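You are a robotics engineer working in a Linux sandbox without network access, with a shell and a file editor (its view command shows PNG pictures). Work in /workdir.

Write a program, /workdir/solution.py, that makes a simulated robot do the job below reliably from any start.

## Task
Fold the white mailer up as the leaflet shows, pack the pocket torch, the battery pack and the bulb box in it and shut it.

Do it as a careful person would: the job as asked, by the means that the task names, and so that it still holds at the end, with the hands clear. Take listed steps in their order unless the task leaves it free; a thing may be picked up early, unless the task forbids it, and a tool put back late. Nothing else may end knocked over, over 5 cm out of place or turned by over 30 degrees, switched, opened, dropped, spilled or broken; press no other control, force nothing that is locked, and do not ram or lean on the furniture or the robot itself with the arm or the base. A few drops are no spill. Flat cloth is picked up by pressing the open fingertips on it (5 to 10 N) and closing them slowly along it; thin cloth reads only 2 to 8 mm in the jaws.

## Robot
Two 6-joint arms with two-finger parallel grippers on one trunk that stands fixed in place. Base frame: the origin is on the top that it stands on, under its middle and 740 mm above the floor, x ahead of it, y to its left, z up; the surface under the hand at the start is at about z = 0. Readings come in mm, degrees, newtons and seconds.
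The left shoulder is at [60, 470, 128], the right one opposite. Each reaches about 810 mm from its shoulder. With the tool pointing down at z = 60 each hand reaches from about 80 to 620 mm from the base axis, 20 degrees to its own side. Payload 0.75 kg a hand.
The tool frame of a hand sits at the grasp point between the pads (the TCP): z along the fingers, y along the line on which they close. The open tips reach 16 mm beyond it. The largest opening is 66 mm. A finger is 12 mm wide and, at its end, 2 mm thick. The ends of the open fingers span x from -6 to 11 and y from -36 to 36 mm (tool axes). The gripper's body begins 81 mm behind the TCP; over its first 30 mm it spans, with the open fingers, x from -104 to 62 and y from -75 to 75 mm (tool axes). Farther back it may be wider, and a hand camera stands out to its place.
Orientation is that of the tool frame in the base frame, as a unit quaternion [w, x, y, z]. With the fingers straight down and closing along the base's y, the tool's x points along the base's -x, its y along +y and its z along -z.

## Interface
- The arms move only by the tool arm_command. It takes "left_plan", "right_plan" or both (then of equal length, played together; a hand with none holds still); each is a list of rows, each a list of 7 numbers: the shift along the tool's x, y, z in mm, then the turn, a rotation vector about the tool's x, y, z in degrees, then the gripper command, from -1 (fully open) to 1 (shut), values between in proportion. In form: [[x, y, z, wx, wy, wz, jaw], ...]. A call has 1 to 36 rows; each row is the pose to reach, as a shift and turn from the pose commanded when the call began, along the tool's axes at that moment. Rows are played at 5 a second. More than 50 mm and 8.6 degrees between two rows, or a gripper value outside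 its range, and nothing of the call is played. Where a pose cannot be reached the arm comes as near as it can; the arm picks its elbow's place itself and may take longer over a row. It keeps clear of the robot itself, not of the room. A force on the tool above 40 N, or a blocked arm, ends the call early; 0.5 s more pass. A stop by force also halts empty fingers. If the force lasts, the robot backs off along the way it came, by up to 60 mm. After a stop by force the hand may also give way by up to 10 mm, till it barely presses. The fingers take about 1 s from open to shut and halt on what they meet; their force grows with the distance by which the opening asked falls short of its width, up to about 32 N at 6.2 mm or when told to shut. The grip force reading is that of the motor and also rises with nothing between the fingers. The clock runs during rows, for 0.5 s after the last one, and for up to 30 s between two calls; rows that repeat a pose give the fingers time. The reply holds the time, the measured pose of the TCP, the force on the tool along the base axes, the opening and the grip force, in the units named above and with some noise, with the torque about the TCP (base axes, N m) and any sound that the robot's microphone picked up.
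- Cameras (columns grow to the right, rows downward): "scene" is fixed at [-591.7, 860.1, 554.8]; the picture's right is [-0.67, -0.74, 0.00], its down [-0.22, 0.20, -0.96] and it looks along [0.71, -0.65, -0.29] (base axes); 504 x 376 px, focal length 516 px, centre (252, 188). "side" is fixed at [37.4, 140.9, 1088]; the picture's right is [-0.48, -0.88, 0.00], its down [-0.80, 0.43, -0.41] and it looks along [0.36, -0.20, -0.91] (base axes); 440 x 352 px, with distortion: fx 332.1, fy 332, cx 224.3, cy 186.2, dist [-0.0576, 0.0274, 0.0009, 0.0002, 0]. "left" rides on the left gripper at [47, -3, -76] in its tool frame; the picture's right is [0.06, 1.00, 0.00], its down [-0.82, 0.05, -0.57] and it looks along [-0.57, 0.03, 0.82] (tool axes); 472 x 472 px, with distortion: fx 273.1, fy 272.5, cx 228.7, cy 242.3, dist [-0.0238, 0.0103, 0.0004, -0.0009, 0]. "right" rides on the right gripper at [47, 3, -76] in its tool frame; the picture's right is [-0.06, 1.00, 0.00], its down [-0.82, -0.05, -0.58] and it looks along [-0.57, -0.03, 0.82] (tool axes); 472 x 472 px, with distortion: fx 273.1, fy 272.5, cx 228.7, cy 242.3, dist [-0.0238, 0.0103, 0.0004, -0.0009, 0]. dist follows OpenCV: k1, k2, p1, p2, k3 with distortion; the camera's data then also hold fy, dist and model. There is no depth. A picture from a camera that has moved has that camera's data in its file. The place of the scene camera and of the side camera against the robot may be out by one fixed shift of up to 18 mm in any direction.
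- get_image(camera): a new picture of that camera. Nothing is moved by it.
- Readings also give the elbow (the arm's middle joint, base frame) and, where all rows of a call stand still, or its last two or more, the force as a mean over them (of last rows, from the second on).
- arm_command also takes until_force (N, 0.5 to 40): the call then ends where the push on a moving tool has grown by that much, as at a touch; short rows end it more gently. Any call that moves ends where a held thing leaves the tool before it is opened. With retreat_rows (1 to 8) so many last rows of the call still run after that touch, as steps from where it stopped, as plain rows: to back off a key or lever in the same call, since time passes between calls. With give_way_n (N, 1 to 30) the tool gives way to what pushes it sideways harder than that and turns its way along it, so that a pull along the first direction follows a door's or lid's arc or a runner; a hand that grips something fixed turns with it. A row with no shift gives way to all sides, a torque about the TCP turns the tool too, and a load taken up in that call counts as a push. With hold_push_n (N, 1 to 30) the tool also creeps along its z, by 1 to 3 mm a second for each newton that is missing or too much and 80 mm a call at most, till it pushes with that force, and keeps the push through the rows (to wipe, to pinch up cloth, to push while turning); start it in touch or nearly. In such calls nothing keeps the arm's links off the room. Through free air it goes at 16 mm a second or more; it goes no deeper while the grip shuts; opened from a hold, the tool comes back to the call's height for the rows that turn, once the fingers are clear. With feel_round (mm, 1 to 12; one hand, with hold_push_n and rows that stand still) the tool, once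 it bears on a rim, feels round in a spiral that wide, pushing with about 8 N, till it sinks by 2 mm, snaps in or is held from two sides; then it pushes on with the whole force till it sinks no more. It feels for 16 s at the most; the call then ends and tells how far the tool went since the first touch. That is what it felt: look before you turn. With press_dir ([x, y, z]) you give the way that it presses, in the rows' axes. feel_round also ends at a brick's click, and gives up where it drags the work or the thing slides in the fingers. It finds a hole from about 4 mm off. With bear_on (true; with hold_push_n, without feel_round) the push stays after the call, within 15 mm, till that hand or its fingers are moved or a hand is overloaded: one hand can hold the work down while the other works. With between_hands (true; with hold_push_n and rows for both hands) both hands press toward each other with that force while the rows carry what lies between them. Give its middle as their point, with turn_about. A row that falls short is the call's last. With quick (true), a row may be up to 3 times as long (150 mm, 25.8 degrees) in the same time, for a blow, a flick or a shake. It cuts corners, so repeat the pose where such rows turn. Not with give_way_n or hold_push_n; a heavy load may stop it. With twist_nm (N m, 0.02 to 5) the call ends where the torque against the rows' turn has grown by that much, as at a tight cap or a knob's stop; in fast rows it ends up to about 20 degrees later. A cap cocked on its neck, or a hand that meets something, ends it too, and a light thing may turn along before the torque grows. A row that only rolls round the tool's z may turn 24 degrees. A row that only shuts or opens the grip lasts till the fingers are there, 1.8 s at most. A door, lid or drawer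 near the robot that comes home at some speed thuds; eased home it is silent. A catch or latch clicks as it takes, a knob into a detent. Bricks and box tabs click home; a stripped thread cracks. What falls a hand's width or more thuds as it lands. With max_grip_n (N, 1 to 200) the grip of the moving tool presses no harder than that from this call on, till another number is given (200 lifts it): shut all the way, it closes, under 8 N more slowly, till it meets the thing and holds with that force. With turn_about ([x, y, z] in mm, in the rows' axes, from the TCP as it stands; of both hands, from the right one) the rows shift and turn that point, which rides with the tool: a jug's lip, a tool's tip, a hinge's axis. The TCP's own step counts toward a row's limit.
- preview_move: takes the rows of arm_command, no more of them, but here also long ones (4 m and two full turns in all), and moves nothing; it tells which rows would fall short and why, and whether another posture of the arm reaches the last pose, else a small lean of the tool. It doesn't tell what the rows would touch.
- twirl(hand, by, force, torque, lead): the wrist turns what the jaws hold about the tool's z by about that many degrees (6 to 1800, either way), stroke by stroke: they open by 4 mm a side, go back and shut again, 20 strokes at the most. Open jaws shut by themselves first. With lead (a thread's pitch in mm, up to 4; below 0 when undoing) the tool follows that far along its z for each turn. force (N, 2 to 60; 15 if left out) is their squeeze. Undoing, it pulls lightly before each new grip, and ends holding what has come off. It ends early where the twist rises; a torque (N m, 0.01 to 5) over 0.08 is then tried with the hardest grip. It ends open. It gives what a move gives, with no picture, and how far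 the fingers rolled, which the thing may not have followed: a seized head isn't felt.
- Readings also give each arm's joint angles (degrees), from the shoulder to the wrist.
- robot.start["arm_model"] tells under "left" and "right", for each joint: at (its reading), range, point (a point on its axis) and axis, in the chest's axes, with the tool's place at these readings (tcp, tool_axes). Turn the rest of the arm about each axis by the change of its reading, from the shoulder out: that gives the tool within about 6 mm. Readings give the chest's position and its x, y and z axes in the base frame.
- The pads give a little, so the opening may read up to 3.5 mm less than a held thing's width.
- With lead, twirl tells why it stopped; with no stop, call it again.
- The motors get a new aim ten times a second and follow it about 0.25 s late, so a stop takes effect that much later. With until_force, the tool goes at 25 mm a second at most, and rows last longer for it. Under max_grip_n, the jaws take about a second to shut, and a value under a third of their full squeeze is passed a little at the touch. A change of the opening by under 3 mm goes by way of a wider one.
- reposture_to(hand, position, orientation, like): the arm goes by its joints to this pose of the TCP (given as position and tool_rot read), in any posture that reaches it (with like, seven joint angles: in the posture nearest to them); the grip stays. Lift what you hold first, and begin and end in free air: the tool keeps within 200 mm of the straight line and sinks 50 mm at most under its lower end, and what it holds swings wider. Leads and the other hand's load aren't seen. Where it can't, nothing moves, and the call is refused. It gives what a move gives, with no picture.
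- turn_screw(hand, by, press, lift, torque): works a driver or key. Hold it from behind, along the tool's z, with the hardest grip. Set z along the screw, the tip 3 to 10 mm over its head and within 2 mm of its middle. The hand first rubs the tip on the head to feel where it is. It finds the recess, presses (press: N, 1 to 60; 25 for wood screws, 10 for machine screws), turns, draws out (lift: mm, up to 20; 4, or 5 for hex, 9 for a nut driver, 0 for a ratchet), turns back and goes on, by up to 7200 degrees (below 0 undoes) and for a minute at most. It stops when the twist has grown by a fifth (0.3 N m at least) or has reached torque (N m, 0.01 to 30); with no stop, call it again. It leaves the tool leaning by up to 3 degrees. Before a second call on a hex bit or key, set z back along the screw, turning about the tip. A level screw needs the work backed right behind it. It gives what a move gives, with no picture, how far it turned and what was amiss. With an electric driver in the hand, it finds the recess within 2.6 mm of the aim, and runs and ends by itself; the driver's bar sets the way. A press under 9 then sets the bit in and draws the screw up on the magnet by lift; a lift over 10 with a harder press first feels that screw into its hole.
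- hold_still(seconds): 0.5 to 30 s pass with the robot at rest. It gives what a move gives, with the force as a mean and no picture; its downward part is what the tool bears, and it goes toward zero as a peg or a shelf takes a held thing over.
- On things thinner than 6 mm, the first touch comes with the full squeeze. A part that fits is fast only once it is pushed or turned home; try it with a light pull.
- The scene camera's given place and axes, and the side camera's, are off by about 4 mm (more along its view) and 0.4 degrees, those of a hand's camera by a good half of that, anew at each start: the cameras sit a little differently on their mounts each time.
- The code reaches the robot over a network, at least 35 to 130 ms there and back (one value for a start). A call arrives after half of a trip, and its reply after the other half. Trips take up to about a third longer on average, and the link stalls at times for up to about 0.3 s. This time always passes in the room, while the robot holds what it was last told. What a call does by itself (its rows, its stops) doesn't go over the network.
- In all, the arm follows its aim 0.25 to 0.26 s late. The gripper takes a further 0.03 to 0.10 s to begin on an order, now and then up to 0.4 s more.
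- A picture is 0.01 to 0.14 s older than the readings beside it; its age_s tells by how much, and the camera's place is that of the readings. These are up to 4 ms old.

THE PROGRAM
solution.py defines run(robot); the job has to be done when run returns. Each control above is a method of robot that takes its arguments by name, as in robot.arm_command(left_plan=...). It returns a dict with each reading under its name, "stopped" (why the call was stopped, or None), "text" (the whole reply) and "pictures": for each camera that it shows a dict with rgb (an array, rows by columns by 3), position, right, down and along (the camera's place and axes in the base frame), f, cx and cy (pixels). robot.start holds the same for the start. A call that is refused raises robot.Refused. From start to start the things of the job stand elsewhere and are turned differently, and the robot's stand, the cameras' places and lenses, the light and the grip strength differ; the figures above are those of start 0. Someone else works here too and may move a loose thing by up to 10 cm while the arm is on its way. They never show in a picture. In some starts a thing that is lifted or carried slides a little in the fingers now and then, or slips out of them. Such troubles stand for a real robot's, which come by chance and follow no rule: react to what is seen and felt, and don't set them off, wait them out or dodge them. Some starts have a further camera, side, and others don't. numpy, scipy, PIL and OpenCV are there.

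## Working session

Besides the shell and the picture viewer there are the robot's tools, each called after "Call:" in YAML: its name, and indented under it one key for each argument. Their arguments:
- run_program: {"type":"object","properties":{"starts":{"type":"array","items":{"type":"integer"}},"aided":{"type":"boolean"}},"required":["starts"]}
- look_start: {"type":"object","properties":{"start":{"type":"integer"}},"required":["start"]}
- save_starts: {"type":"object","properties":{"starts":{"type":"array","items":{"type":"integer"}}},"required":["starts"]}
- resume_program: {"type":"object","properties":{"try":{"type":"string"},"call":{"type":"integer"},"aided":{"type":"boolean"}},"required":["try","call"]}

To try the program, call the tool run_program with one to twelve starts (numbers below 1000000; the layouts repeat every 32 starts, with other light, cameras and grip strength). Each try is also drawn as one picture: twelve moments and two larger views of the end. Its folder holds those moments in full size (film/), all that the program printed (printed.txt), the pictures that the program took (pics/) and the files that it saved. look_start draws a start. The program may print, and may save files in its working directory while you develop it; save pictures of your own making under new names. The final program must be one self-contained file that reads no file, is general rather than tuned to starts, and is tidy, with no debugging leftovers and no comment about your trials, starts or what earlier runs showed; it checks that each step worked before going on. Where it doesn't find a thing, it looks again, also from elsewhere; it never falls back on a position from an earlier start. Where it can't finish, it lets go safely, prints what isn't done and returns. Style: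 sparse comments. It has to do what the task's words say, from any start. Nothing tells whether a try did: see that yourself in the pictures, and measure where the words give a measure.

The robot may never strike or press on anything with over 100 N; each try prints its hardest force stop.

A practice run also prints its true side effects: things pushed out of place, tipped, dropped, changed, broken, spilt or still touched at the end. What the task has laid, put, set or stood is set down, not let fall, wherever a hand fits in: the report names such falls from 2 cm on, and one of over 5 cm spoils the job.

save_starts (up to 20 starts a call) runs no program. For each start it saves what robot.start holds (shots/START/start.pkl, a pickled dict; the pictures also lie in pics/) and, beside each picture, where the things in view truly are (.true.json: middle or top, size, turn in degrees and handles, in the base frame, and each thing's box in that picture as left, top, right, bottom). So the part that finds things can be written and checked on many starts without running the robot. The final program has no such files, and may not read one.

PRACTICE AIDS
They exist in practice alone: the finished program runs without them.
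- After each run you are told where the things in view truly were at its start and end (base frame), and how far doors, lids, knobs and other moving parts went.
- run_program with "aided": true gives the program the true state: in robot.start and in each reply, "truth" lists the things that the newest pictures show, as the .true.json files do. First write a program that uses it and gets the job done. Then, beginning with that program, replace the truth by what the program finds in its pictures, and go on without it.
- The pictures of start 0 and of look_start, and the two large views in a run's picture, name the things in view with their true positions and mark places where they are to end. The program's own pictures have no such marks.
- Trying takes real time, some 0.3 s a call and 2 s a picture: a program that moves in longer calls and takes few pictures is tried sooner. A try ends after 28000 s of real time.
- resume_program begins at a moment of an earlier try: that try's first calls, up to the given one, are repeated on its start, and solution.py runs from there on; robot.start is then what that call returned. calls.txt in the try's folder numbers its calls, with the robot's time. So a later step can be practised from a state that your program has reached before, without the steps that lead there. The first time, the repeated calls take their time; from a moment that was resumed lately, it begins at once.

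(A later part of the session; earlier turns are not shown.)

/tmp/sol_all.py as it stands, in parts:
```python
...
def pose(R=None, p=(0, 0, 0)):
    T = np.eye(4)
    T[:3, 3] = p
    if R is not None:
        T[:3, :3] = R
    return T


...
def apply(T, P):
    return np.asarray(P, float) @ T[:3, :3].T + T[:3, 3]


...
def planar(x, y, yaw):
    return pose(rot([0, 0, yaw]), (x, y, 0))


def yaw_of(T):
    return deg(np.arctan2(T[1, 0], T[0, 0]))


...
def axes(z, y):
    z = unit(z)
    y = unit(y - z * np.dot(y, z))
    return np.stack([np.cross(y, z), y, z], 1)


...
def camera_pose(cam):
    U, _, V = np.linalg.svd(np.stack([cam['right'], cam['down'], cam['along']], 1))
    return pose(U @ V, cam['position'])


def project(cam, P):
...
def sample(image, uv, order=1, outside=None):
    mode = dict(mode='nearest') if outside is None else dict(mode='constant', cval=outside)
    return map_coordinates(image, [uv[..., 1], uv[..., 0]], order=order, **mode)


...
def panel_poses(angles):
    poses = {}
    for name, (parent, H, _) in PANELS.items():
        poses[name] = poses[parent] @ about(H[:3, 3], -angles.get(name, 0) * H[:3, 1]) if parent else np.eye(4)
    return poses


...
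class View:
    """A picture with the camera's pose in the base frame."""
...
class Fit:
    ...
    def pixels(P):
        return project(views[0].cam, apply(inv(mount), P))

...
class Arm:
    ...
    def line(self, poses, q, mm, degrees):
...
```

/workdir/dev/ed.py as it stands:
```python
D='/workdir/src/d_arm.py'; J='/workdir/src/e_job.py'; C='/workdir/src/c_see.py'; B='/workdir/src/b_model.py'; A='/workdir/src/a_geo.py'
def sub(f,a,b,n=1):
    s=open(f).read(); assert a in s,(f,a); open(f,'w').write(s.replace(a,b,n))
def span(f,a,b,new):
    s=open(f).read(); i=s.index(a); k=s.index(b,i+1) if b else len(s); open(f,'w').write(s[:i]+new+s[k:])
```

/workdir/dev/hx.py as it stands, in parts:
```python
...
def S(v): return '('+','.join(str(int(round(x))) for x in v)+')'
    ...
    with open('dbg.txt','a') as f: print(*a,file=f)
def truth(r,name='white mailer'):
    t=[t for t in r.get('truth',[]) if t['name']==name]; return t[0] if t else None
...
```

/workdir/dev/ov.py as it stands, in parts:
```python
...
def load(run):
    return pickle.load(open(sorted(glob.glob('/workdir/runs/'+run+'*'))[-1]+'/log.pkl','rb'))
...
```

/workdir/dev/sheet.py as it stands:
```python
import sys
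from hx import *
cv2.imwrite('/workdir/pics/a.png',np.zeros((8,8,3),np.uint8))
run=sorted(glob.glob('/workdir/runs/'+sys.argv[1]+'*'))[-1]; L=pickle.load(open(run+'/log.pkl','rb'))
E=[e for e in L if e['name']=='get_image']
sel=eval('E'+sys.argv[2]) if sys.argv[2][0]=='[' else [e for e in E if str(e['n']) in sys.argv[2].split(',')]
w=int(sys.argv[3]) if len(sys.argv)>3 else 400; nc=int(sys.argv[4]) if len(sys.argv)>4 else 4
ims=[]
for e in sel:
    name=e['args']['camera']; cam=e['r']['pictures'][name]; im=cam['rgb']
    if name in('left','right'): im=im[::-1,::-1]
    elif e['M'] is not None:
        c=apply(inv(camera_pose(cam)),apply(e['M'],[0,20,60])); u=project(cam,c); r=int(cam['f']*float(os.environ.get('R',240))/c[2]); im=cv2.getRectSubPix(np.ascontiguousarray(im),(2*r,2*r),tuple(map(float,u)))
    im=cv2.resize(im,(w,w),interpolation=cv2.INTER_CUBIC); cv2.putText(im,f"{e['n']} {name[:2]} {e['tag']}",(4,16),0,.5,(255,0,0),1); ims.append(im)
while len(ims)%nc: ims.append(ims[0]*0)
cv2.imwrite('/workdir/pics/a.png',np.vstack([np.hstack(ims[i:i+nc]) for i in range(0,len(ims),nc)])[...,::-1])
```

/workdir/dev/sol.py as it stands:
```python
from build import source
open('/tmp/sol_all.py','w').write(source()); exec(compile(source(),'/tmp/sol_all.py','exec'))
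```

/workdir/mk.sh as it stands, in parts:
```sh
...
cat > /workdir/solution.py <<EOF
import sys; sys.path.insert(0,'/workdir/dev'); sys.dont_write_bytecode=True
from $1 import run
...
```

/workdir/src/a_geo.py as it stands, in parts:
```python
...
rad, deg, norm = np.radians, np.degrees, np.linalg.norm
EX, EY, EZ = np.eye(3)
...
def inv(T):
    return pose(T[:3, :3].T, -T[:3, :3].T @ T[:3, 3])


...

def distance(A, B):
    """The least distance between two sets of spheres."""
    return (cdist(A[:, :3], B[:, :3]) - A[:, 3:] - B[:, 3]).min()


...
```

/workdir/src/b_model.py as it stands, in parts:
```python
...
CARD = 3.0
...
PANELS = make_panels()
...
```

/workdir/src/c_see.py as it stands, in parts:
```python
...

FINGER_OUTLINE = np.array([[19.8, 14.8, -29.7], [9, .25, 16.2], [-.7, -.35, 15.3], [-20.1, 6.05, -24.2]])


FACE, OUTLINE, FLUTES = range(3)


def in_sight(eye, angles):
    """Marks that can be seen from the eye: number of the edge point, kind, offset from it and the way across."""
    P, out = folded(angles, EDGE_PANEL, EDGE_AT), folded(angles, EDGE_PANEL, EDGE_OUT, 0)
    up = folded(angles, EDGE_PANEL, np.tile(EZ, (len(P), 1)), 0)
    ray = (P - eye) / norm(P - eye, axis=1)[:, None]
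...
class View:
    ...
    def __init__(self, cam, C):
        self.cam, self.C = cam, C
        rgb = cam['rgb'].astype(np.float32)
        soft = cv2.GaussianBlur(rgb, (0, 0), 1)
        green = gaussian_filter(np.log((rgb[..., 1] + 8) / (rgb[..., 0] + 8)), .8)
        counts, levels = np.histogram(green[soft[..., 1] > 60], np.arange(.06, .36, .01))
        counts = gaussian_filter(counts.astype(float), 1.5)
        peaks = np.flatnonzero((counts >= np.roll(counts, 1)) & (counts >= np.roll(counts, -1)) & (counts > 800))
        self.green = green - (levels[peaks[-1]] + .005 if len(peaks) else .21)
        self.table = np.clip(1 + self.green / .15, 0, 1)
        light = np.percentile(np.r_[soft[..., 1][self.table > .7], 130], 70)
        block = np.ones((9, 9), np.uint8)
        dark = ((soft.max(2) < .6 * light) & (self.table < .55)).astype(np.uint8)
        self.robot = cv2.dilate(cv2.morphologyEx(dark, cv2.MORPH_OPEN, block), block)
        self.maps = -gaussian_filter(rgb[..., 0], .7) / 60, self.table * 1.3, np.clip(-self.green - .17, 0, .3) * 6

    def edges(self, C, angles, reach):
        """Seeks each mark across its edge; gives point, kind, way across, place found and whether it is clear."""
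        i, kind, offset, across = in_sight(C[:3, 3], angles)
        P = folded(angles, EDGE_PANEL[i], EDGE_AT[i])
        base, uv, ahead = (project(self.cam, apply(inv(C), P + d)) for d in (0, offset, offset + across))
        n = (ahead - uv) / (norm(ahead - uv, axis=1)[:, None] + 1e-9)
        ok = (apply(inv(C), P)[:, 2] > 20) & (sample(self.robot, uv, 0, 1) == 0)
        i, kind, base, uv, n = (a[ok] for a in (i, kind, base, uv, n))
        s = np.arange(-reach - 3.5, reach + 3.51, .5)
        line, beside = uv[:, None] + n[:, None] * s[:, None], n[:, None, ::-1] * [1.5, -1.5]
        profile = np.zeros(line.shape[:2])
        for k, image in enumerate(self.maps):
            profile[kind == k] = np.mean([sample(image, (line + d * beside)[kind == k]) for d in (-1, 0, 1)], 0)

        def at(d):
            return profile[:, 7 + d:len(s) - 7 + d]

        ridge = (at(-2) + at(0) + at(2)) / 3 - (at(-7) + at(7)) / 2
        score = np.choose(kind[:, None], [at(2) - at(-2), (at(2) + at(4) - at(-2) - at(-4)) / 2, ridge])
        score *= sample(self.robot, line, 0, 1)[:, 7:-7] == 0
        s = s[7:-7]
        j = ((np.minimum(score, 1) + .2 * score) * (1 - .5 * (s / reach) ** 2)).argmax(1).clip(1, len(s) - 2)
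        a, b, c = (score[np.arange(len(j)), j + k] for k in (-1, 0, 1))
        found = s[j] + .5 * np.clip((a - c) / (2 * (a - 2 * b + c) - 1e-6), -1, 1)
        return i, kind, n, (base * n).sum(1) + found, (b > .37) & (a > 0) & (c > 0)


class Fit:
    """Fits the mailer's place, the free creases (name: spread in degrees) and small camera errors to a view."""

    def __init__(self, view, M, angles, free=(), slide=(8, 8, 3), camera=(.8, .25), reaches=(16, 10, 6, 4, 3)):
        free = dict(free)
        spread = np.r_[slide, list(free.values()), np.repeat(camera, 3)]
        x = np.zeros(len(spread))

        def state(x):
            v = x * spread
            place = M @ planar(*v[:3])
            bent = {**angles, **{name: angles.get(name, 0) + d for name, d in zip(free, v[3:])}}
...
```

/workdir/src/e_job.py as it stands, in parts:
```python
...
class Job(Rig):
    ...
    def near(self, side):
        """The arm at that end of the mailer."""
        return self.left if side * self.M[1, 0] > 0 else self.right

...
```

```bash
cd /workdir; awk '/carried/{n++} n>=2' runs/042*/dbg.txt | cut -c1-150; R=170 python3 dev/sheet.py 042 '[-28:]' 215 7
```

```text
360 carried: M(-2,-5,0) l(82,-18,44) e(-3,0,-1) F(-7,-7,0)
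363 look 146 0.67 lid~3 tuck~18: M(2,-1,1)
363 work (np.int64(40), 1) cost 20: M(2,-1,1)
368 look 137 0.61 : M(1,-2,0)
371 tuck held 2.3: M(1,-2,0) r(1,48,178) e(1,1,1) F(-5,4,-1)
374 tuck over 2.3: back=83 lid=-4 tuck=99 M(0,1,0) r(-1,67,165) e(-1,-5,3) F(2,-1,3)
378 tuck done: lid=1 tuck=56 M(3,-3,0) r(-55,0,209) e(-1,-1,-2) F(2,-1,-3)
382 look 138 0.72 lid~-9 tuck~58: M(2,0,0) t1
382 work (0, -90, np.int64(-15)) cost 8: M(2,0,0) t1
389 look 39 0.72 : M(3,0,0) t1
390 wing over: lid=5 w-=8 M(8,-5,1) t3 r(-34,57,118) e(-1,-1,0) F(-6,5,2)
394 wing done: back=91 lid=2 w-=1 M(3,-3,2) t4 r(-123,74,132) e(1,0,2) F(4,-1,-3)
402 look 162 0.66 lid~5 wing-~90 tuck~53: M(3,-3,1)
MARK wings 402 clock [683.7]
402 work (0, -90, np.int64(30)) cost 5: M(3,-3,1)
408 look 105 0.81 : M(-1,-3,1)
410 shut 1 w30.2: M(-1,-3,1) r(0,34,181) e(0,1,0) F(-1,1,2)
412 shut 2 w39.9: lid=5 tuck=74 M(-1,-3,1) r(1,25,166) e(1,-1,4) F(0,0,4)
414 shut 3 w43.8: lid=9 tuck=94 M(-1,-4,1) r(0,19,151) e(0,-1,5) F(2,-1,5)
416 shut 4 w39.9: lid=14 tuck=108 M(-1,-4,1) r(1,12,141) e(1,-2,8) F(-5,4,3)
418 shut 5 w42.1: lid=22 tuck=116 M(-1,-5,1) r(2,2,130) e(2,-3,11) F(-2,1,5)
420 shut 6 w41.4: lid=32 M(-1,-5,1) r(2,-9,121) e(2,-5,15) F(-3,2,4)
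422 shut 7 w39.5: i-=92 lid=53 r-=88 w-=-9 M(-2,7,1) r(0,-12,100) e(1,-2,8) F(-1,2,4)
  423 !! stopped in row 1 (right hand): the held thing left the tool; the commanded pose is now the measured one
426 shut 8 w40.7: lid=59 tuck=111 w-=-11 M(0,10,1) r(1,-15,94) e(3,2,9) F(-4,6,3)
428 shut 9 w40.7: i-=89 lid=65 r-=91 w-=-14 M(-1,10,1) r(1,-18,86) e(3,5,8) F(-6,7,2)
430 shut 10 w40.7: i-=87 lid=69 M(-1,8,1) r(1,-22,80) e(4,5,7) F(-7,9,2)
432 shut 11 w62.1: r-=93 tuck=104 M(-1,2,0) r(1,-34,73) e(4,5,9) F(-4,5,3)
434 shut 12 w62.2: i-=85 lid=79 tuck=99 w-=-20 M(-2,2,0) r(-1,-40,65) e(3,3,5) F(9,-9,3)
436 shut 13 w62.2: lid=85 r-=95 tuck=95 w-=-23 M(-2,2,0) r(-1,-42,62) e(2,2,3) F(8,-7,3)
438 shut 14 w62.2: lid=88 tuck=91 w-=-25 M(-1,1,0) r(-1,-45,62) e(2,1,5) F(6,-5,3)
440 shut 15 w62.1: M(1,0,0) r(1,-46,61) e(3,0,8) F(0,1,4)
442 pressed: M(0,-1,0) r(1,-46,61) e(3,0,8) F(2,-4,16)
445 shut done: M(-3,0,0) r(-3,-45,95) e(0,1,-3) F(1,-1,-3)
449 look 185 0.77 lid~89: M(1,-2,0)
451 end: M(1,-2,0) r(-59,109,134) e(2,1,0) F(-5,1,-1)
```

View /workdir/pics/a.png

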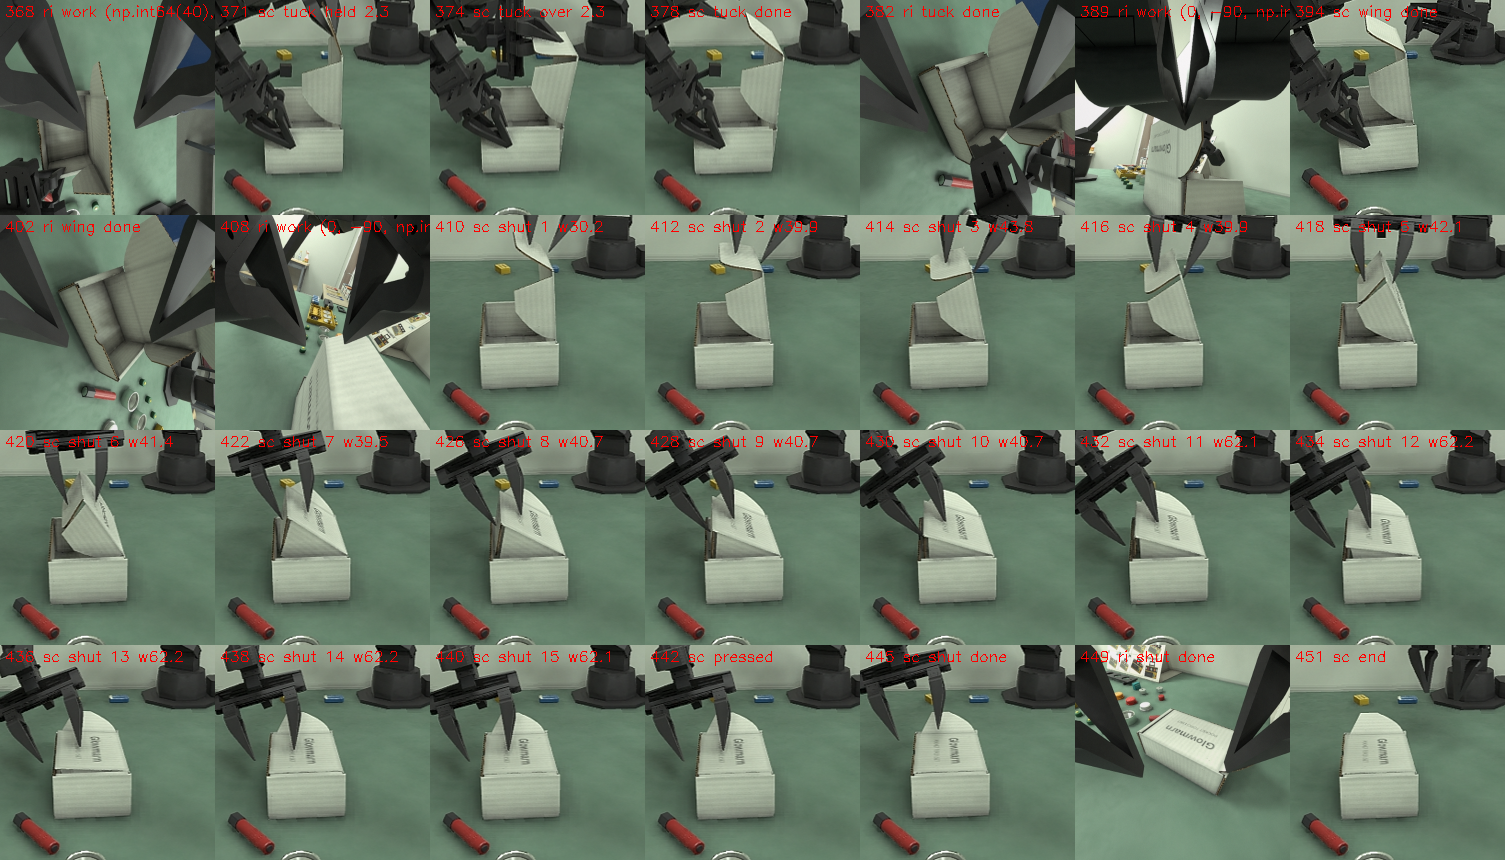

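```bash
cd /workdir; head -30 runs/017*/dbg.txt runs/018*/dbg.txt runs/019*/dbg.txt 2>/dev/null | cut -c1-140 | grep -v view | head -50; python3 - <<'E'
import json,glob
for f in glob.glob('/workdir/shots/9/pics/*.true.json'):
    d=json.load(open(f)); print(f,[k for k in d])
    for t in d['things']:
        if 'mailer' not in t['name'] and t['centre'][1]<250: print('  ',{k:v for k,v in t.items()})
E
```

```text
==> runs/017_start2/dbg.txt <==
  1 !! stopped (right hand): the arm was blocked (upper arm on something outside); the commanded pose is now the measured one
  10 !! stopped (right hand): the arm was blocked (upper arm on something outside); the commanded pose is now the measured one

==> runs/018_start2/dbg.txt <==
 22 cal 14 10 [-0.7 -0.3 -0.4  2.   1.2  5.4] [-0.1 -0.3  0.2 -0.   0.7  2.8]: M(2,2,0)
  26 !! stopped in row 3 (right hand): the force on the tool passed its limit at 40 N (the readings are from after the stop); the commanded 
 26 dragged: M(2,9,-1) r(0,-2,4) e(0,0,0) F(0,1,0)
 31 look 432 1.00 : M(3,1,0)
  35 !! stopped in row 11 (right hand): the force on the tool passed its limit at 40 N (the readings are from after the stop); the commanded
 35 turned: M(-12,-29,-22) r(154,-154,2) e(0,0,0) F(3,1,0)
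 40 look 21 0.05 : M(-12,-29,-22)
 44 dragged: M(-60,37,-23) r(-47,55,3) e(10,-1,7) F(2,-9,13)
 48 look 16 0.04 : M(-13,-28,-23)
MARK placed 48 clock [65.0]
 48 work -1 cost 3: M(-13,-28,-23)
 51 hold 0 10 0 cost 1: M(-12,-26,-23) r(1,1,3) e(1,1,7) F(-3,-6,18)
 53 look 4 0.05 : M(-12,-26,-23)
 55 edge: M(-12,-26,-23) l(1,249,9) e(1,13,2) F(-8,26,22)
 56 prised: M(-11,-26,-23) l(0,199,68) e(0,0,0) F(-2,4,0)
 58 look 15 0.09 tuck~39: M(-11,-26,-23)
 59 work (0, -90) cost 4: M(-12,-26,-23)
 64 hold 90 25 90 cost 3: M(-12,-26,-23) r(176,0,2) e(1,0,5) F(-2,-2,7)
 68 look 11 0.10 : M(-12,-26,-23)
 71 back (20, 192, 48): M(-12,-26,-23) l(41,234,62) e(1,0,-1) F(4,-5,-2)

==> runs/019_start2/dbg.txt <==
 22 cal 15 10 [-0.7 -0.4 -0.3  2.   1.1  5.4] [-0.1 -0.2  0.1 -0.   0.6  2.8]: M(2,2,0)
 25 slid: M(8,0,2) r(3,0,3) e(3,0,4) F(0,-7,8)
 29 look 449 1.00 : M(3,1,0)
 29 work ((0, 245), (-108, -80)): M(3,1,0)
 36 slid: M(16,-21,-10) r(-107,-83,2) e(2,0,3) F(2,-6,13)
 41 look 376 0.99 : M(3,1,0)
MARK placed 41 clock [57.4]
 41 work -1 cost 3: M(3,1,0)
 46 hold -90 25 180 cost 1: M(3,1,0) r(0,1,5) e(0,0,6) F(-3,-5,16)
 51 look 71 0.99 : M(-1,2,0)
 53 edge: M(-1,2,0) l(3,242,10) e(3,6,2) F(-3,7,5)
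 54 prised: M(0,-2,-1) l(0,200,70) e(0,1,2) F(-4,4,1)
 56 look 134 0.79 tuck~38: M(-1,2,0)
 57 work (0, -90) cost 1: M(-2,2,0)
 61 hold 90 25 90 cost 3: M(-1,2,0) r(174,1,4) e(-1,1,7) F(-1,-4,11)
 67 look 85 0.79 : M(-2,2,1)
 70 back (20, 192, 48): M(-2,2,1) l(40,235,63) e(0,1,-1) F(5,-4,-2)
 72 back (60, 160, 55): M(-2,2,1) l(39,136,139) e(-1,0,1) F(-5,5,0)
 74 back (88, 85, 55): M(-2,2,1) l(40,59,87) e(0,-1,1) F(-4,6,1)
 76 back (110, 50, 55.0): M(-2,2,1) l(39,39,51) e(-1,0,1) F(-5,6,2)
/workdir/shots/9/pics/000_side.true.json ['time_s', 'things']
   {'name': 'pocket torch', 'centre': [318.0, 93.0, 9.0], 'size': [90.0, 21.0, 18.0], 'yaw': -18.0, 'tilt': 1, 'foot_top_z': [-1.0, 18.0], 'box': [93, 231, 102, 255]}
   {'name': 'battery pack', 'centre': [334.0, -423.0, 8.0], 'size': [52.0, 30.0, 16.0], 'yaw': -133.0, 'tilt': 0, 'foot_top_z': [0.0, 16.0], 'box': [255, 129, 275, 144]}
   {'name': 'bulb box', 'centre': [426.0, -396.0, 8.0], 'size': [45.0, 26.0, 16.0], 'yaw': 92.0, 'tilt': 0, 'foot_top_z': [0.0, 16.0], 'box': [230, 108, 244, 121]}
/workdir/shots/9/pics/000_scene.true.json ['time_s', 'things']
   {'name': 'pocket torch', 'centre': [318.0, 93.0, 9.0], 'size': [90.0, 21.0, 18.0], 'yaw': -18.0, 'tilt': 1, 'foot_top_z': [-1.0, 18.0], 'box': [108, 241, 120, 267]}
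   {'name': 'battery pack', 'centre': [334.0, -423.0, 8.0], 'size': [52.0, 30.0, 16.0], 'yaw': -133.0, 'tilt': 0, 'foot_top_z': [0.0, 16.0], 'box': [278, 195, 297, 204]}
   {'name': 'bulb box', 'centre': [426.0, -396.0, 8.0], 'size': [45.0, 26.0, 16.0], 'yaw': 92.0, 'tilt': 0, 'foot_top_z': [0.0, 16.0], 'box': [254, 186, 270, 197]}
/workdir/shots/9/pics/000_right.true.json ['time_s', 'things']
   {'name': 'pocket torch', 'centre': [318.0, 93.0, 9.0], 'size': [90.0, 21.0, 18.0], 'yaw': -18.0, 'tilt': 1, 'foot_top_z': [-1.0, 18.0]}
   {'name': 'battery pack', 'centre': [334.0, -423.0, 8.0], 'size': [52.0, 30.0, 16.0], 'yaw': -133.0, 'tilt': 0, 'foot_top_z': [0.0, 16.0], 'box': [125, 113, 175, 161]}
   {'name': 'bulb box', 'centre': [426.0, -396.0, 8.0], 'size': [45.0, 26.0, 16.0], 'yaw': 92.0, 'tilt': 0, 'foot_top_z': [0.0, 16.0], 'box': [163, 195, 201, 220]}
/workdir/shots/9/pics/000_left.true.json ['time_s', 'things']
   {'name': 'pocket torch', 'centre': [318.0, 93.0, 9.0], 'size': [90.0, 21.0, 18.0], 'yaw': -18.0, 'tilt': 1, 'foot_top_z': [-1.0, 18.0], 'box': [291, 108, 349, 202]}
   {'name': 'battery pack', 'centre': [334.0, -423.0, 8.0], 'size': [52.0, 30.0, 16.0], 'yaw': -133.0, 'tilt': 0, 'foot_top_z': [0.0, 16.0]}
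   {'name': 'bulb box', 'centre': [426.0, -396.0, 8.0], 'size': [45.0, 26.0, 16.0], 'yaw': 92.0, 'tilt': 0, 'foot_top_z': [0.0, 16.0]}
```

```bash
cd /workdir/dev; cat > /tmp/lay.py <<'E'
import sys; sys.path.insert(0,'/workdir/dev')
from hx import *
import json
ims=[]; n=0
for s in range(32):
    st=pickle.load(open(f'/workdir/shots/{s}/start.pkl','rb'))
    name='side' if 'side' in st['pictures'] else 'scene'; n+=name=='side'
    cam=st['pictures'][name]; C=camera_pose(cam)
    X,Y=np.meshgrid(np.arange(760,-40,-4.),np.arange(340,-620,-4.),indexing='ij'); P=np.stack([X,Y,0*X],-1)
    uv=project(cam,apply(inv(C),P)).astype(np.float32); im=cv2.remap(cam['rgb'],uv[...,0],uv[...,1],1)
    px=lambda x,y:(int((340-y)/4),int((760-x)/4))
    cv2.circle(im,px(260,-165),60,(255,0,0),1); cv2.putText(im,str(s),(4,14),0,.5,(255,0,0),2)
    for x in (400,500,600): cv2.line(im,px(x,340),px(x,300),(0,0,255),1)
    ims.append(im)
print(n)
cv2.imwrite('/workdir/pics/a.png',np.vstack([np.hstack(ims[i:i+8]) for i in range(0,32,8)])[...,::-1])
E
python3 /tmp/lay.py
```

```text
32
```

View /workdir/pics/a.png

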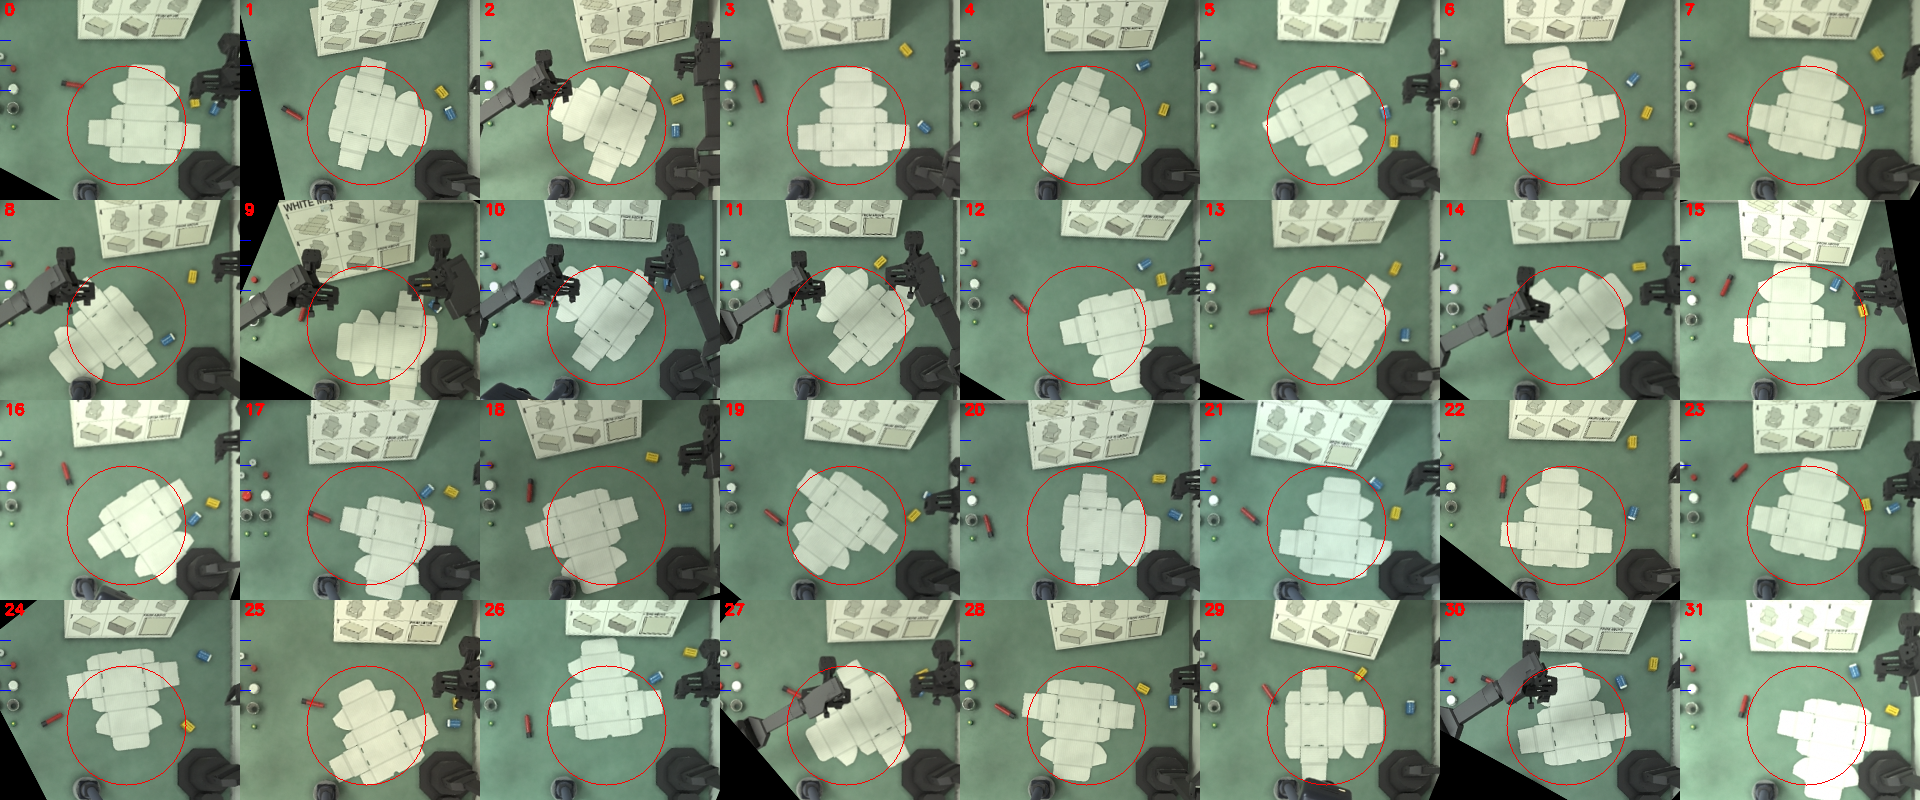

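```bash
cd /workdir/dev; cat > /tmp/it.py <<'E'
import sys; sys.path.insert(0,'/workdir/dev')
from hx import *
import json
rows={k:[] for k in ('pocket torch','battery pack','bulb box')}
for s in sorted(map(int,os.listdir('/workdir/shots'))):
    st=pickle.load(open(f'/workdir/shots/{s}/start.pkl','rb'))
    for h in ('left','right'):
        for t in json.load(open(f'/workdir/shots/{s}/pics/000_{h}.true.json'))['things']:
            if t['name'] in rows and 'box' in t:
                l,tp,r,b=t['box']
                if min(l,tp)>8 and max(r,b)<462:
                    w=int(max(r-l,b-tp)*1.3); im=cv2.getRectSubPix(np.ascontiguousarray(st['pictures'][h]['rgb']),(w,w),((l+r)/2,(tp+b)/2)); im=cv2.resize(im,(150,150),interpolation=cv2.INTER_CUBIC); cv2.putText(im,f'{s} {w}',(2,12),0,.4,(255,255,255),1); rows[t['name']].append((w,im))
out=[]
for k,v in rows.items():
    print(k,len(v)); v=[im for w,im in sorted(v,key=lambda r:-r[0])][:20]; v+=[v[0]*0]*(20-len(v)); out+=[np.hstack(v[:10]),np.hstack(v[10:])]
cv2.imwrite('/workdir/pics/a.png',np.vstack(out)[...,::-1])
E
python3 /tmp/it.py
```

```text
pocket torch 10
battery pack 35
bulb box 41
```

View /workdir/pics/a.png

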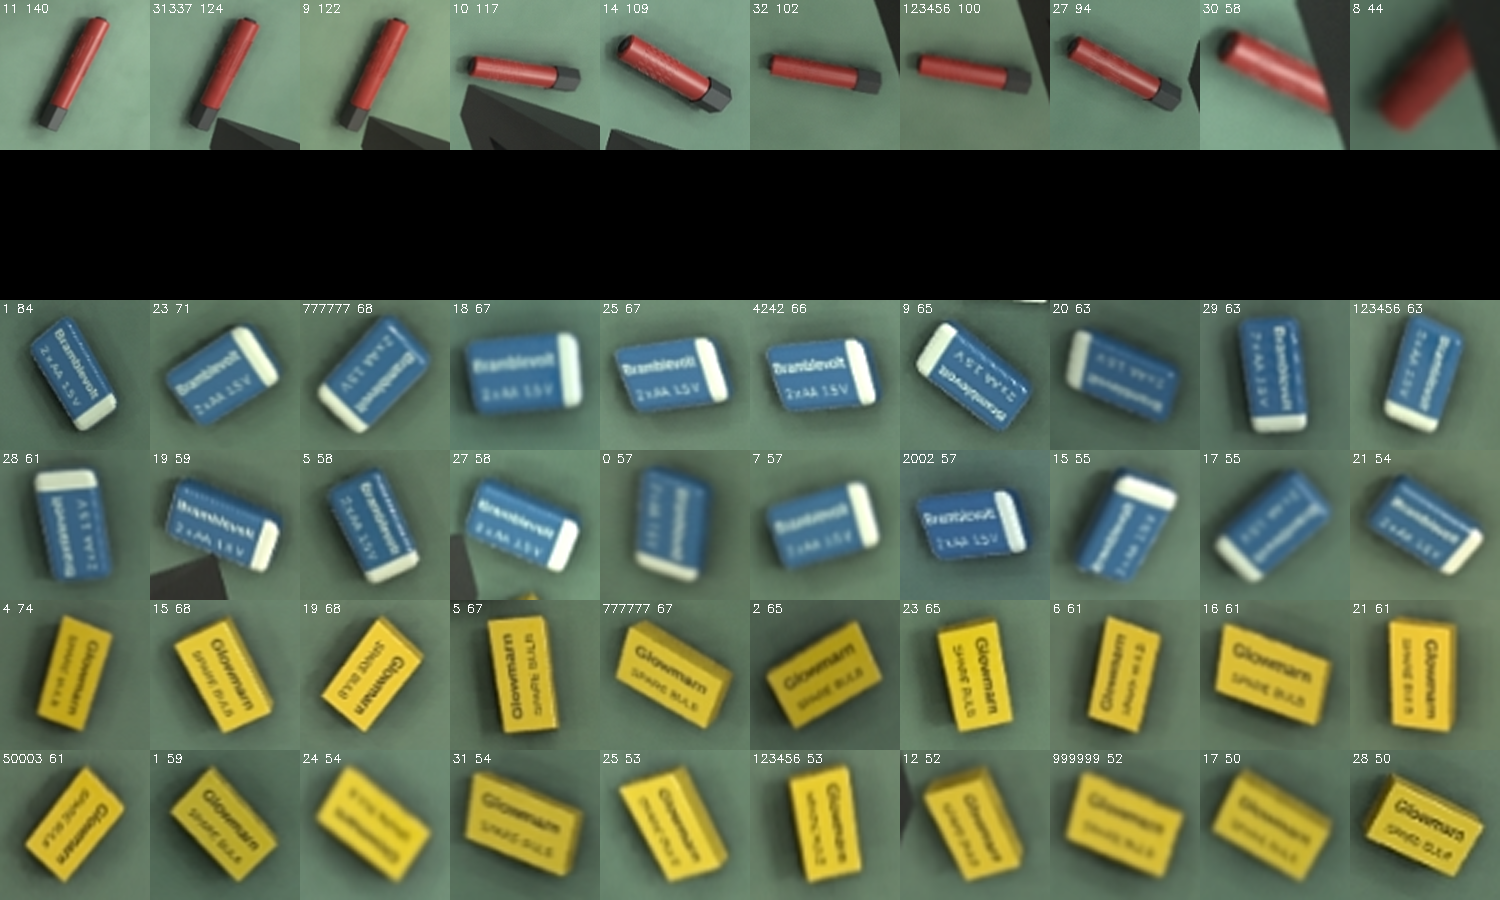

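```bash
cd /workdir/dev; df -h /workdir | tail -1; du -sh /workdir/runs; python3 - <<'E'
from ed import *
sub(C,"""        self.maps = -gaussian_filter(rgb[..., 0], .7) / 60, self.table * 1.3, np.clip(-self.green - .17, 0, .3) * 6
""","""        self.maps = -gaussian_filter(rgb[..., 0], .7) / 60, self.table * 1.3, np.clip(-self.green - .17, 0, .3) * 6
        self.white = (1 - 2 * self.table) * (self.robot == 0)

    def under(self, image, points):
        \"\"\"What the image holds where the points are seen, and 0 for those out of sight.\"\"\"
        P = apply(inv(self.C), points)
        return sample(image, project(self.cam, P), 0, 0) * (P[..., 2] > .55 * norm(P, axis=-1))

    def onto(self, pixels, z):
        cam, eye = self.cam, self.C[:3, 3]
        K = np.array([[cam['f'], 0, cam['cx']], [0, cam.get('fy', cam['f']), cam['cy']], [0, 0, 1]])
        xy = cv2.undistortPoints(pixels.astype(float), K, np.array(cam.get('dist', np.zeros(5))))[:, 0]
        rays = np.c_[xy, np.ones(len(xy))] @ self.C[:3, :3].T
        return eye + rays * (z - eye[2]) / np.minimum(rays[:, 2:], -.05)

    def shadow(self, M, angles, corner, shape, cell):
        \"\"\"The cells of a grid on the table that the mailer hides.\"\"\"
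        mask, eye = np.zeros(shape, np.float32), self.C[:3, 3]
        for (_, _, outline), T in zip(PANELS.values(), panel_poses(angles).values()):
            rays = apply(M @ T, np.c_[outline, np.full(len(outline), CARD / 2)]) - eye
            cells = ((eye - rays * eye[2] / np.minimum(rays[:, 2:], -10))[:, :2] - corner) / cell
            cv2.fillPoly(mask, [cells[:, ::-1].round().astype(np.int32)], 1)
        return mask

    def locate(self, angles, near, span, turns):
        \"\"\"Seeks the mailer's silhouette about a place; gives how well it fits at best, and where.\"\"\"
        cell, half, best = 5, 320, (-1, near)
        steps = np.arange(-span - half, span + half + 1, cell)
        white = self.under(self.white, grid(near[0, 3] + steps, near[1, 3] + steps)).astype(np.float32)
        for turn in turns:
            M = near @ planar(0, 0, turn)
            mask = self.shadow(M, angles, M[:2, 3] - half, (2 * half // cell + 1,) * 2, cell)
            ring = cv2.dilate(mask, np.ones((11, 11))) - mask
            scores = cv2.matchTemplate(white, mask / max(1, mask.sum()) - ring / max(1, ring.sum()), cv2.TM_CCORR)
            i, k = np.unravel_index(scores.argmax(), scores.shape)
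            best = max(best, (scores[i, k] / 2, planar(i * cell - span, k * cell - span, 0) @ M), key=lambda r: r[0])
        return best

    def find(self, name, floor=0):
        \"\"\"The places of the patches that have an item's colour and size, each with its misfit.\"\"\"
        (length, width, height), painted, end, colour = ITEMS[name]
        r, g, b = np.moveaxis(np.log(self.cam['rgb'] + 8.), 2, 0)
        mask = cv2.morphologyEx(colour(r - g, b - g).astype(np.uint8), cv2.MORPH_CLOSE, np.ones((3, 3)))
        found, eye, z = [], self.C[:3, 3], floor + height / 2
        for contour in cv2.findContours(mask, cv2.RETR_EXTERNAL, cv2.CHAIN_APPROX_NONE)[0]:
            hull = cv2.convexHull(contour)
            if cv2.contourArea(contour) < max(30, .75 * cv2.contourArea(hull)):
                continue
            m = cv2.moments(self.onto(hull, z)[:, :2].astype(np.float32))
            centre = np.array([m['m10'] / m['m00'], m['m01'] / m['m00'], z])
            spread, ways = np.linalg.eigh(np.array([[m['mu20'], m['mu11']], [m['mu11'], m['mu02']]]) / m['m00'])
            ray, along = centre - eye, np.r_[ways[:, 1], 0]
            size = np.sqrt(12 * np.abs(spread)) + norm(ray) / self.cam['f']
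            sides = .6 * height * np.abs(ray[:2] @ ways) / -ray[2]
            misfit = norm((size - sides) / (width, painted) - 1)
            ends = self.under(g, centre + np.outer([1, -1], along) * (length / 2 + (length - painted) / 8))
            along *= 1 if end * (ends[0] - ends[1]) >= 0 else -1
            if misfit < .3 and -ray[2] > .5 * norm(ray):
                found.append((misfit, pose(axes(EZ, np.cross(EZ, along)), centre + along * (length - painted) / 2)))
        return found
""")
sub(A,"def distance(A, B):",'''def grid(xs, ys):
    return np.stack(np.meshgrid(xs, ys, [0.], indexing='ij'), -1)[:, :, 0]


def distance(A, B):''')
sub(C,"FACE, OUTLINE, FLUTES = range(3)\n","""FACE, OUTLINE, FLUTES = range(3)
TORCH, BATTERY, BULB = 'pocket torch', 'battery pack', 'bulb box'
# size, length of the coloured part, 1 or -1 for a light or dark end, test on red and blue against green
ITEMS = {TORCH: ((87, 18, 18), 68, -1, lambda red, blue: (red > .4) & (blue > -.45)),
         BATTERY: ((52, 30, 16), 44, 1, lambda red, blue: (blue - red > .3) & (blue > .06)),
         BULB: ((45, 26, 16), 45, 0, lambda red, blue: (blue < -.55) & (np.abs(red) < .45))}
""")
sub(C,"[-20.1, 6.05, -24.2]])\n\n\n","[-20.1, 6.05, -24.2]])\n")
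E
cat > /tmp/t3.py <<'E'
import sys; sys.path.insert(0,'/workdir/dev')
from hx import *
import json
R={k:[] for k in ITEMS}; t0=time.time(); loc=[]
for s in sorted(map(int,os.listdir('/workdir/shots'))):
    st=pickle.load(open(f'/workdir/shots/{s}/start.pkl','rb'))
    T={t['name']:t for t in json.load(open(f'/workdir/shots/{s}/pics/000_side.true.json'))['things']}
    for h in ('left','right','side','scene'):
        v=View(st['pictures'][h],camera_pose(st['pictures'][h]))
        if h!='left':
            sc,M=v.locate({},planar(300,-190,0),220,range(0,360,5)); m=T['white mailer']; d=inv(planar(*m['centre'][:2],m['yaw']))@M; loc.append((h,s,sc,norm(d[:2,3]),abs(yaw_of(d))))
        if h=='scene': continue
        vis={t['name']:t for t in json.load(open(f'/workdir/shots/{s}/pics/000_{h}.true.json'))['things']}
        for k in ITEMS:
            F=v.find(k); ok=False
            for e,P in F:
                if k in T and norm(P[:2,3]-T[k]['centre'][:2])<50: ok=True; D=inv(planar(*T[k]['centre'][:2],T[k]['yaw']))@P; R[k].append((h=='side',e,*D[:2,3],yaw_of(D)))
                else: print('false',s,h,k,round(e,2),S(P[:2,3]))
            b=vis.get(k,{}).get('box')
            if not ok and b and h!='side' and min(b)>5 and max(b)<465: print('miss',s,h,k,b)
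np.set_printoptions(precision=2)
for k,r in R.items():
    r=np.array(r)
    for side in (0,1): q=r[r[:,0]==side]; print(k,side,len(q),'misfit',np.percentile(q[:,1],[50,100]),'xy',np.median(q[:,2:4],0),'yaw',np.percentile(np.abs(q[:,4] if k!=BULB else (q[:,4]+90)%180-90),[0,10,50,90,100]))
for h in ('right','side','scene'):
    q=np.array([l[1:] for l in loc if l[0]==h]); print(h,'score',np.percentile(q[:,1],[0,10,50]),'d',np.percentile(q[:,2],[50,90,100]),'yaw',np.percentile(q[:,3],[50,90,100]),[(int(a[0]),round(a[1],2)) for a in q if a[2]>70 or a[3]>15])
print(time.time()-t0)
E
python3 /tmp/t3.py
```

```text
/dev/vda        252G  3.4G   78G   5% /
1.6G	/workdir/runs
miss 8 left pocket torch [299, 247, 327, 281]
false 17 side battery pack 0.09 (242,810)
false 22 side bulb box 0.17 (379,527)
false 22 side bulb box 0.29 (408,447)
miss 26 right bulb box [123, 271, 147, 292]
miss 30 left pocket torch [287, 227, 332, 262]
false 64 side bulb box 0.13 (372,526)
pocket torch 0 8 misfit [0.22 0.25] xy [1.62 2.12] yaw [  1.44   2.29   4.5  175.37 176.88]
pocket torch 1 35 misfit [0.16 0.28] xy [-0.38 -0.64] yaw [  0.02   0.09   0.52   1.62 179.59]
battery pack 0 37 misfit [0.05 0.27] xy [ 4.98 -1.71] yaw [ 0.09  0.58  3.35  9.1  27.63]
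battery pack 1 34 misfit [0.08 0.28] xy [-0.78 -1.26] yaw [  0.07   0.82   4.59  11.77 178.04]
bulb box 0 40 misfit [0.16 0.27] xy [-0.56 -2.42] yaw [ 0.16  0.56  2.8   5.91 10.59]
bulb box 1 24 misfit [0.26 0.3 ] xy [ 1.69 -0.71] yaw [0.4  0.94 4.22 6.48 8.86]
right score [0.13 0.2  0.33] d [ 27.93  95.21 317.8 ] yaw [  3.  117.6 171. ] [(3, np.float64(0.26)), (8, np.float64(0.2)), (15, np.float64(0.24)), (18, np.float64(0.14)), (19, np.float64(0.28)), (22, np.float64(0.13)), (31, np.float64(0.27)), (4242, np.float64(0.24)), (50003, np.float64(0.3)), (777777, np.float64(0.22)), (999999, np.float64(0.25))]
side score [0.66 0.77 0.84] d [ 9.43 15.98 18.6 ] yaw [1.5 2.  3. ] []
scene score [0.3  0.5  0.62] d [24.41 47.37 67.36] yaw [2. 3. 4.] []
21.600489854812622
```

```bash
cd /workdir/dev; cp ../src/c_see.py /tmp/c_bak.py; sed -i 's/            if misfit < .3 and -ray/            self.dbg = getattr(self, "dbg", []) + [(name, misfit, size, sides, norm(ray) \/ self.cam["f"], ends)]\n            if misfit < .3 and -ray/' ../src/c_see.py; cat > /tmp/t4.py <<'E'
import sys; sys.path.insert(0,'/workdir/dev')
from hx import *
R={}
for s in sorted(map(int,os.listdir('/workdir/shots'))):
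    st=pickle.load(open(f'/workdir/shots/{s}/start.pkl','rb'))
    for h in ('left','right','side'):
        v=View(st['pictures'][h],camera_pose(st['pictures'][h]))
        for k in ITEMS: v.find(k)
        for k,e,size,sides,px,ends in getattr(v,'dbg',[]):
            if e<.5: R.setdefault((k,h=='side'),[]).append([*size,*sides,px,*(size-sides)])
            if k==TORCH and h=='left' and e<.3: print(s,ends)
for k,r in sorted(R.items()): print(k,len(r),np.median(r,0),np.std(r,0)[-2:])
E
python3 /tmp/t4.py; cp /tmp/c_bak.py ../src/c_see.py
```

```text
9 [5.1 4.6]
10 [4.6 4.6]
11 [5.2 4.7]
14 [4.7 4.5]
27 [4.4 4.7]
32 [4.3 4.5]
31337 [5.1 4.6]
123456 [4.2 4.4]
('battery pack', False) 38 [31.8 45.2  2.   2.6  1.4 29.9 43.4] [2.5 3.4]
('battery pack', True) 39 [32.8 42.2  2.6  4.3  3.6 30.3 40.1] [2.3 4.2]
('bulb box', False) 87 [33.6 48.4  0.9  2.3  1.4 30.3 44. ] [4.2 7.4]
('bulb box', True) 77 [34.6 47.4  2.6  3.8  3.6 32.1 45.4] [3.5 9. ]
('pocket torch', False) 21 [19.4 72.1  0.6 20.   2.7 17.9 64.9] [ 4.2 14.7]
('pocket torch', True) 37 [18.1 66.5  2.3  2.2  3.3 15.4 65.3] [1.3 4.7]
```

```bash
cd /workdir/dev; python3 - <<'E'
from ed import *
sub(C,"(blue < -.55)","(blue < -.8)")
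sub(C,"""            ends = self.under(g, centre + np.outer([1, -1], along) * (length / 2 + (length - painted) / 8))
            along *= 1 if end * (ends[0] - ends[1]) >= 0 else -1
""","""            ends = self.under(.7 * end * g - self.table, centre + np.outer([1, -1], along) * length / 2)
            along *= 1 if ends[0] >= ends[1] else -1
""")
sub(C,"(87, 18, 18), 68,","(87, 18, 18), 67,")
E
python3 /tmp/t3.py | grep -v score
```

```text
miss 8 left pocket torch [299, 247, 327, 281]
false 17 side battery pack 0.09 (242,810)
miss 26 right bulb box [123, 271, 147, 292]
false 29 left bulb box 0.29 (402,446)
miss 30 left pocket torch [287, 227, 332, 262]
pocket torch 0 8 misfit [0.22 0.25] xy [11.76  2.17] yaw [1.44 2.29 3.6  5.34 5.5 ]
pocket torch 1 35 misfit [0.15 0.27] xy [ 0.28 -0.51] yaw [0.02 0.09 0.47 1.45 2.41]
battery pack 0 37 misfit [0.05 0.27] xy [ 4.98 -1.71] yaw [ 0.09  0.58  3.35  9.1  27.63]
battery pack 1 34 misfit [0.08 0.28] xy [-0.78 -1.26] yaw [  0.07   0.82   4.59  11.77 178.04]
bulb box 0 40 misfit [0.07 0.15] xy [-0.27 -2.79] yaw [0.1  0.7  2.38 4.67 6.91]
bulb box 1 36 misfit [0.15 0.24] xy [ 2.58 -0.39] yaw [ 0.12  0.38  3.25  7.16 11.72]
19.81225609779358
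```

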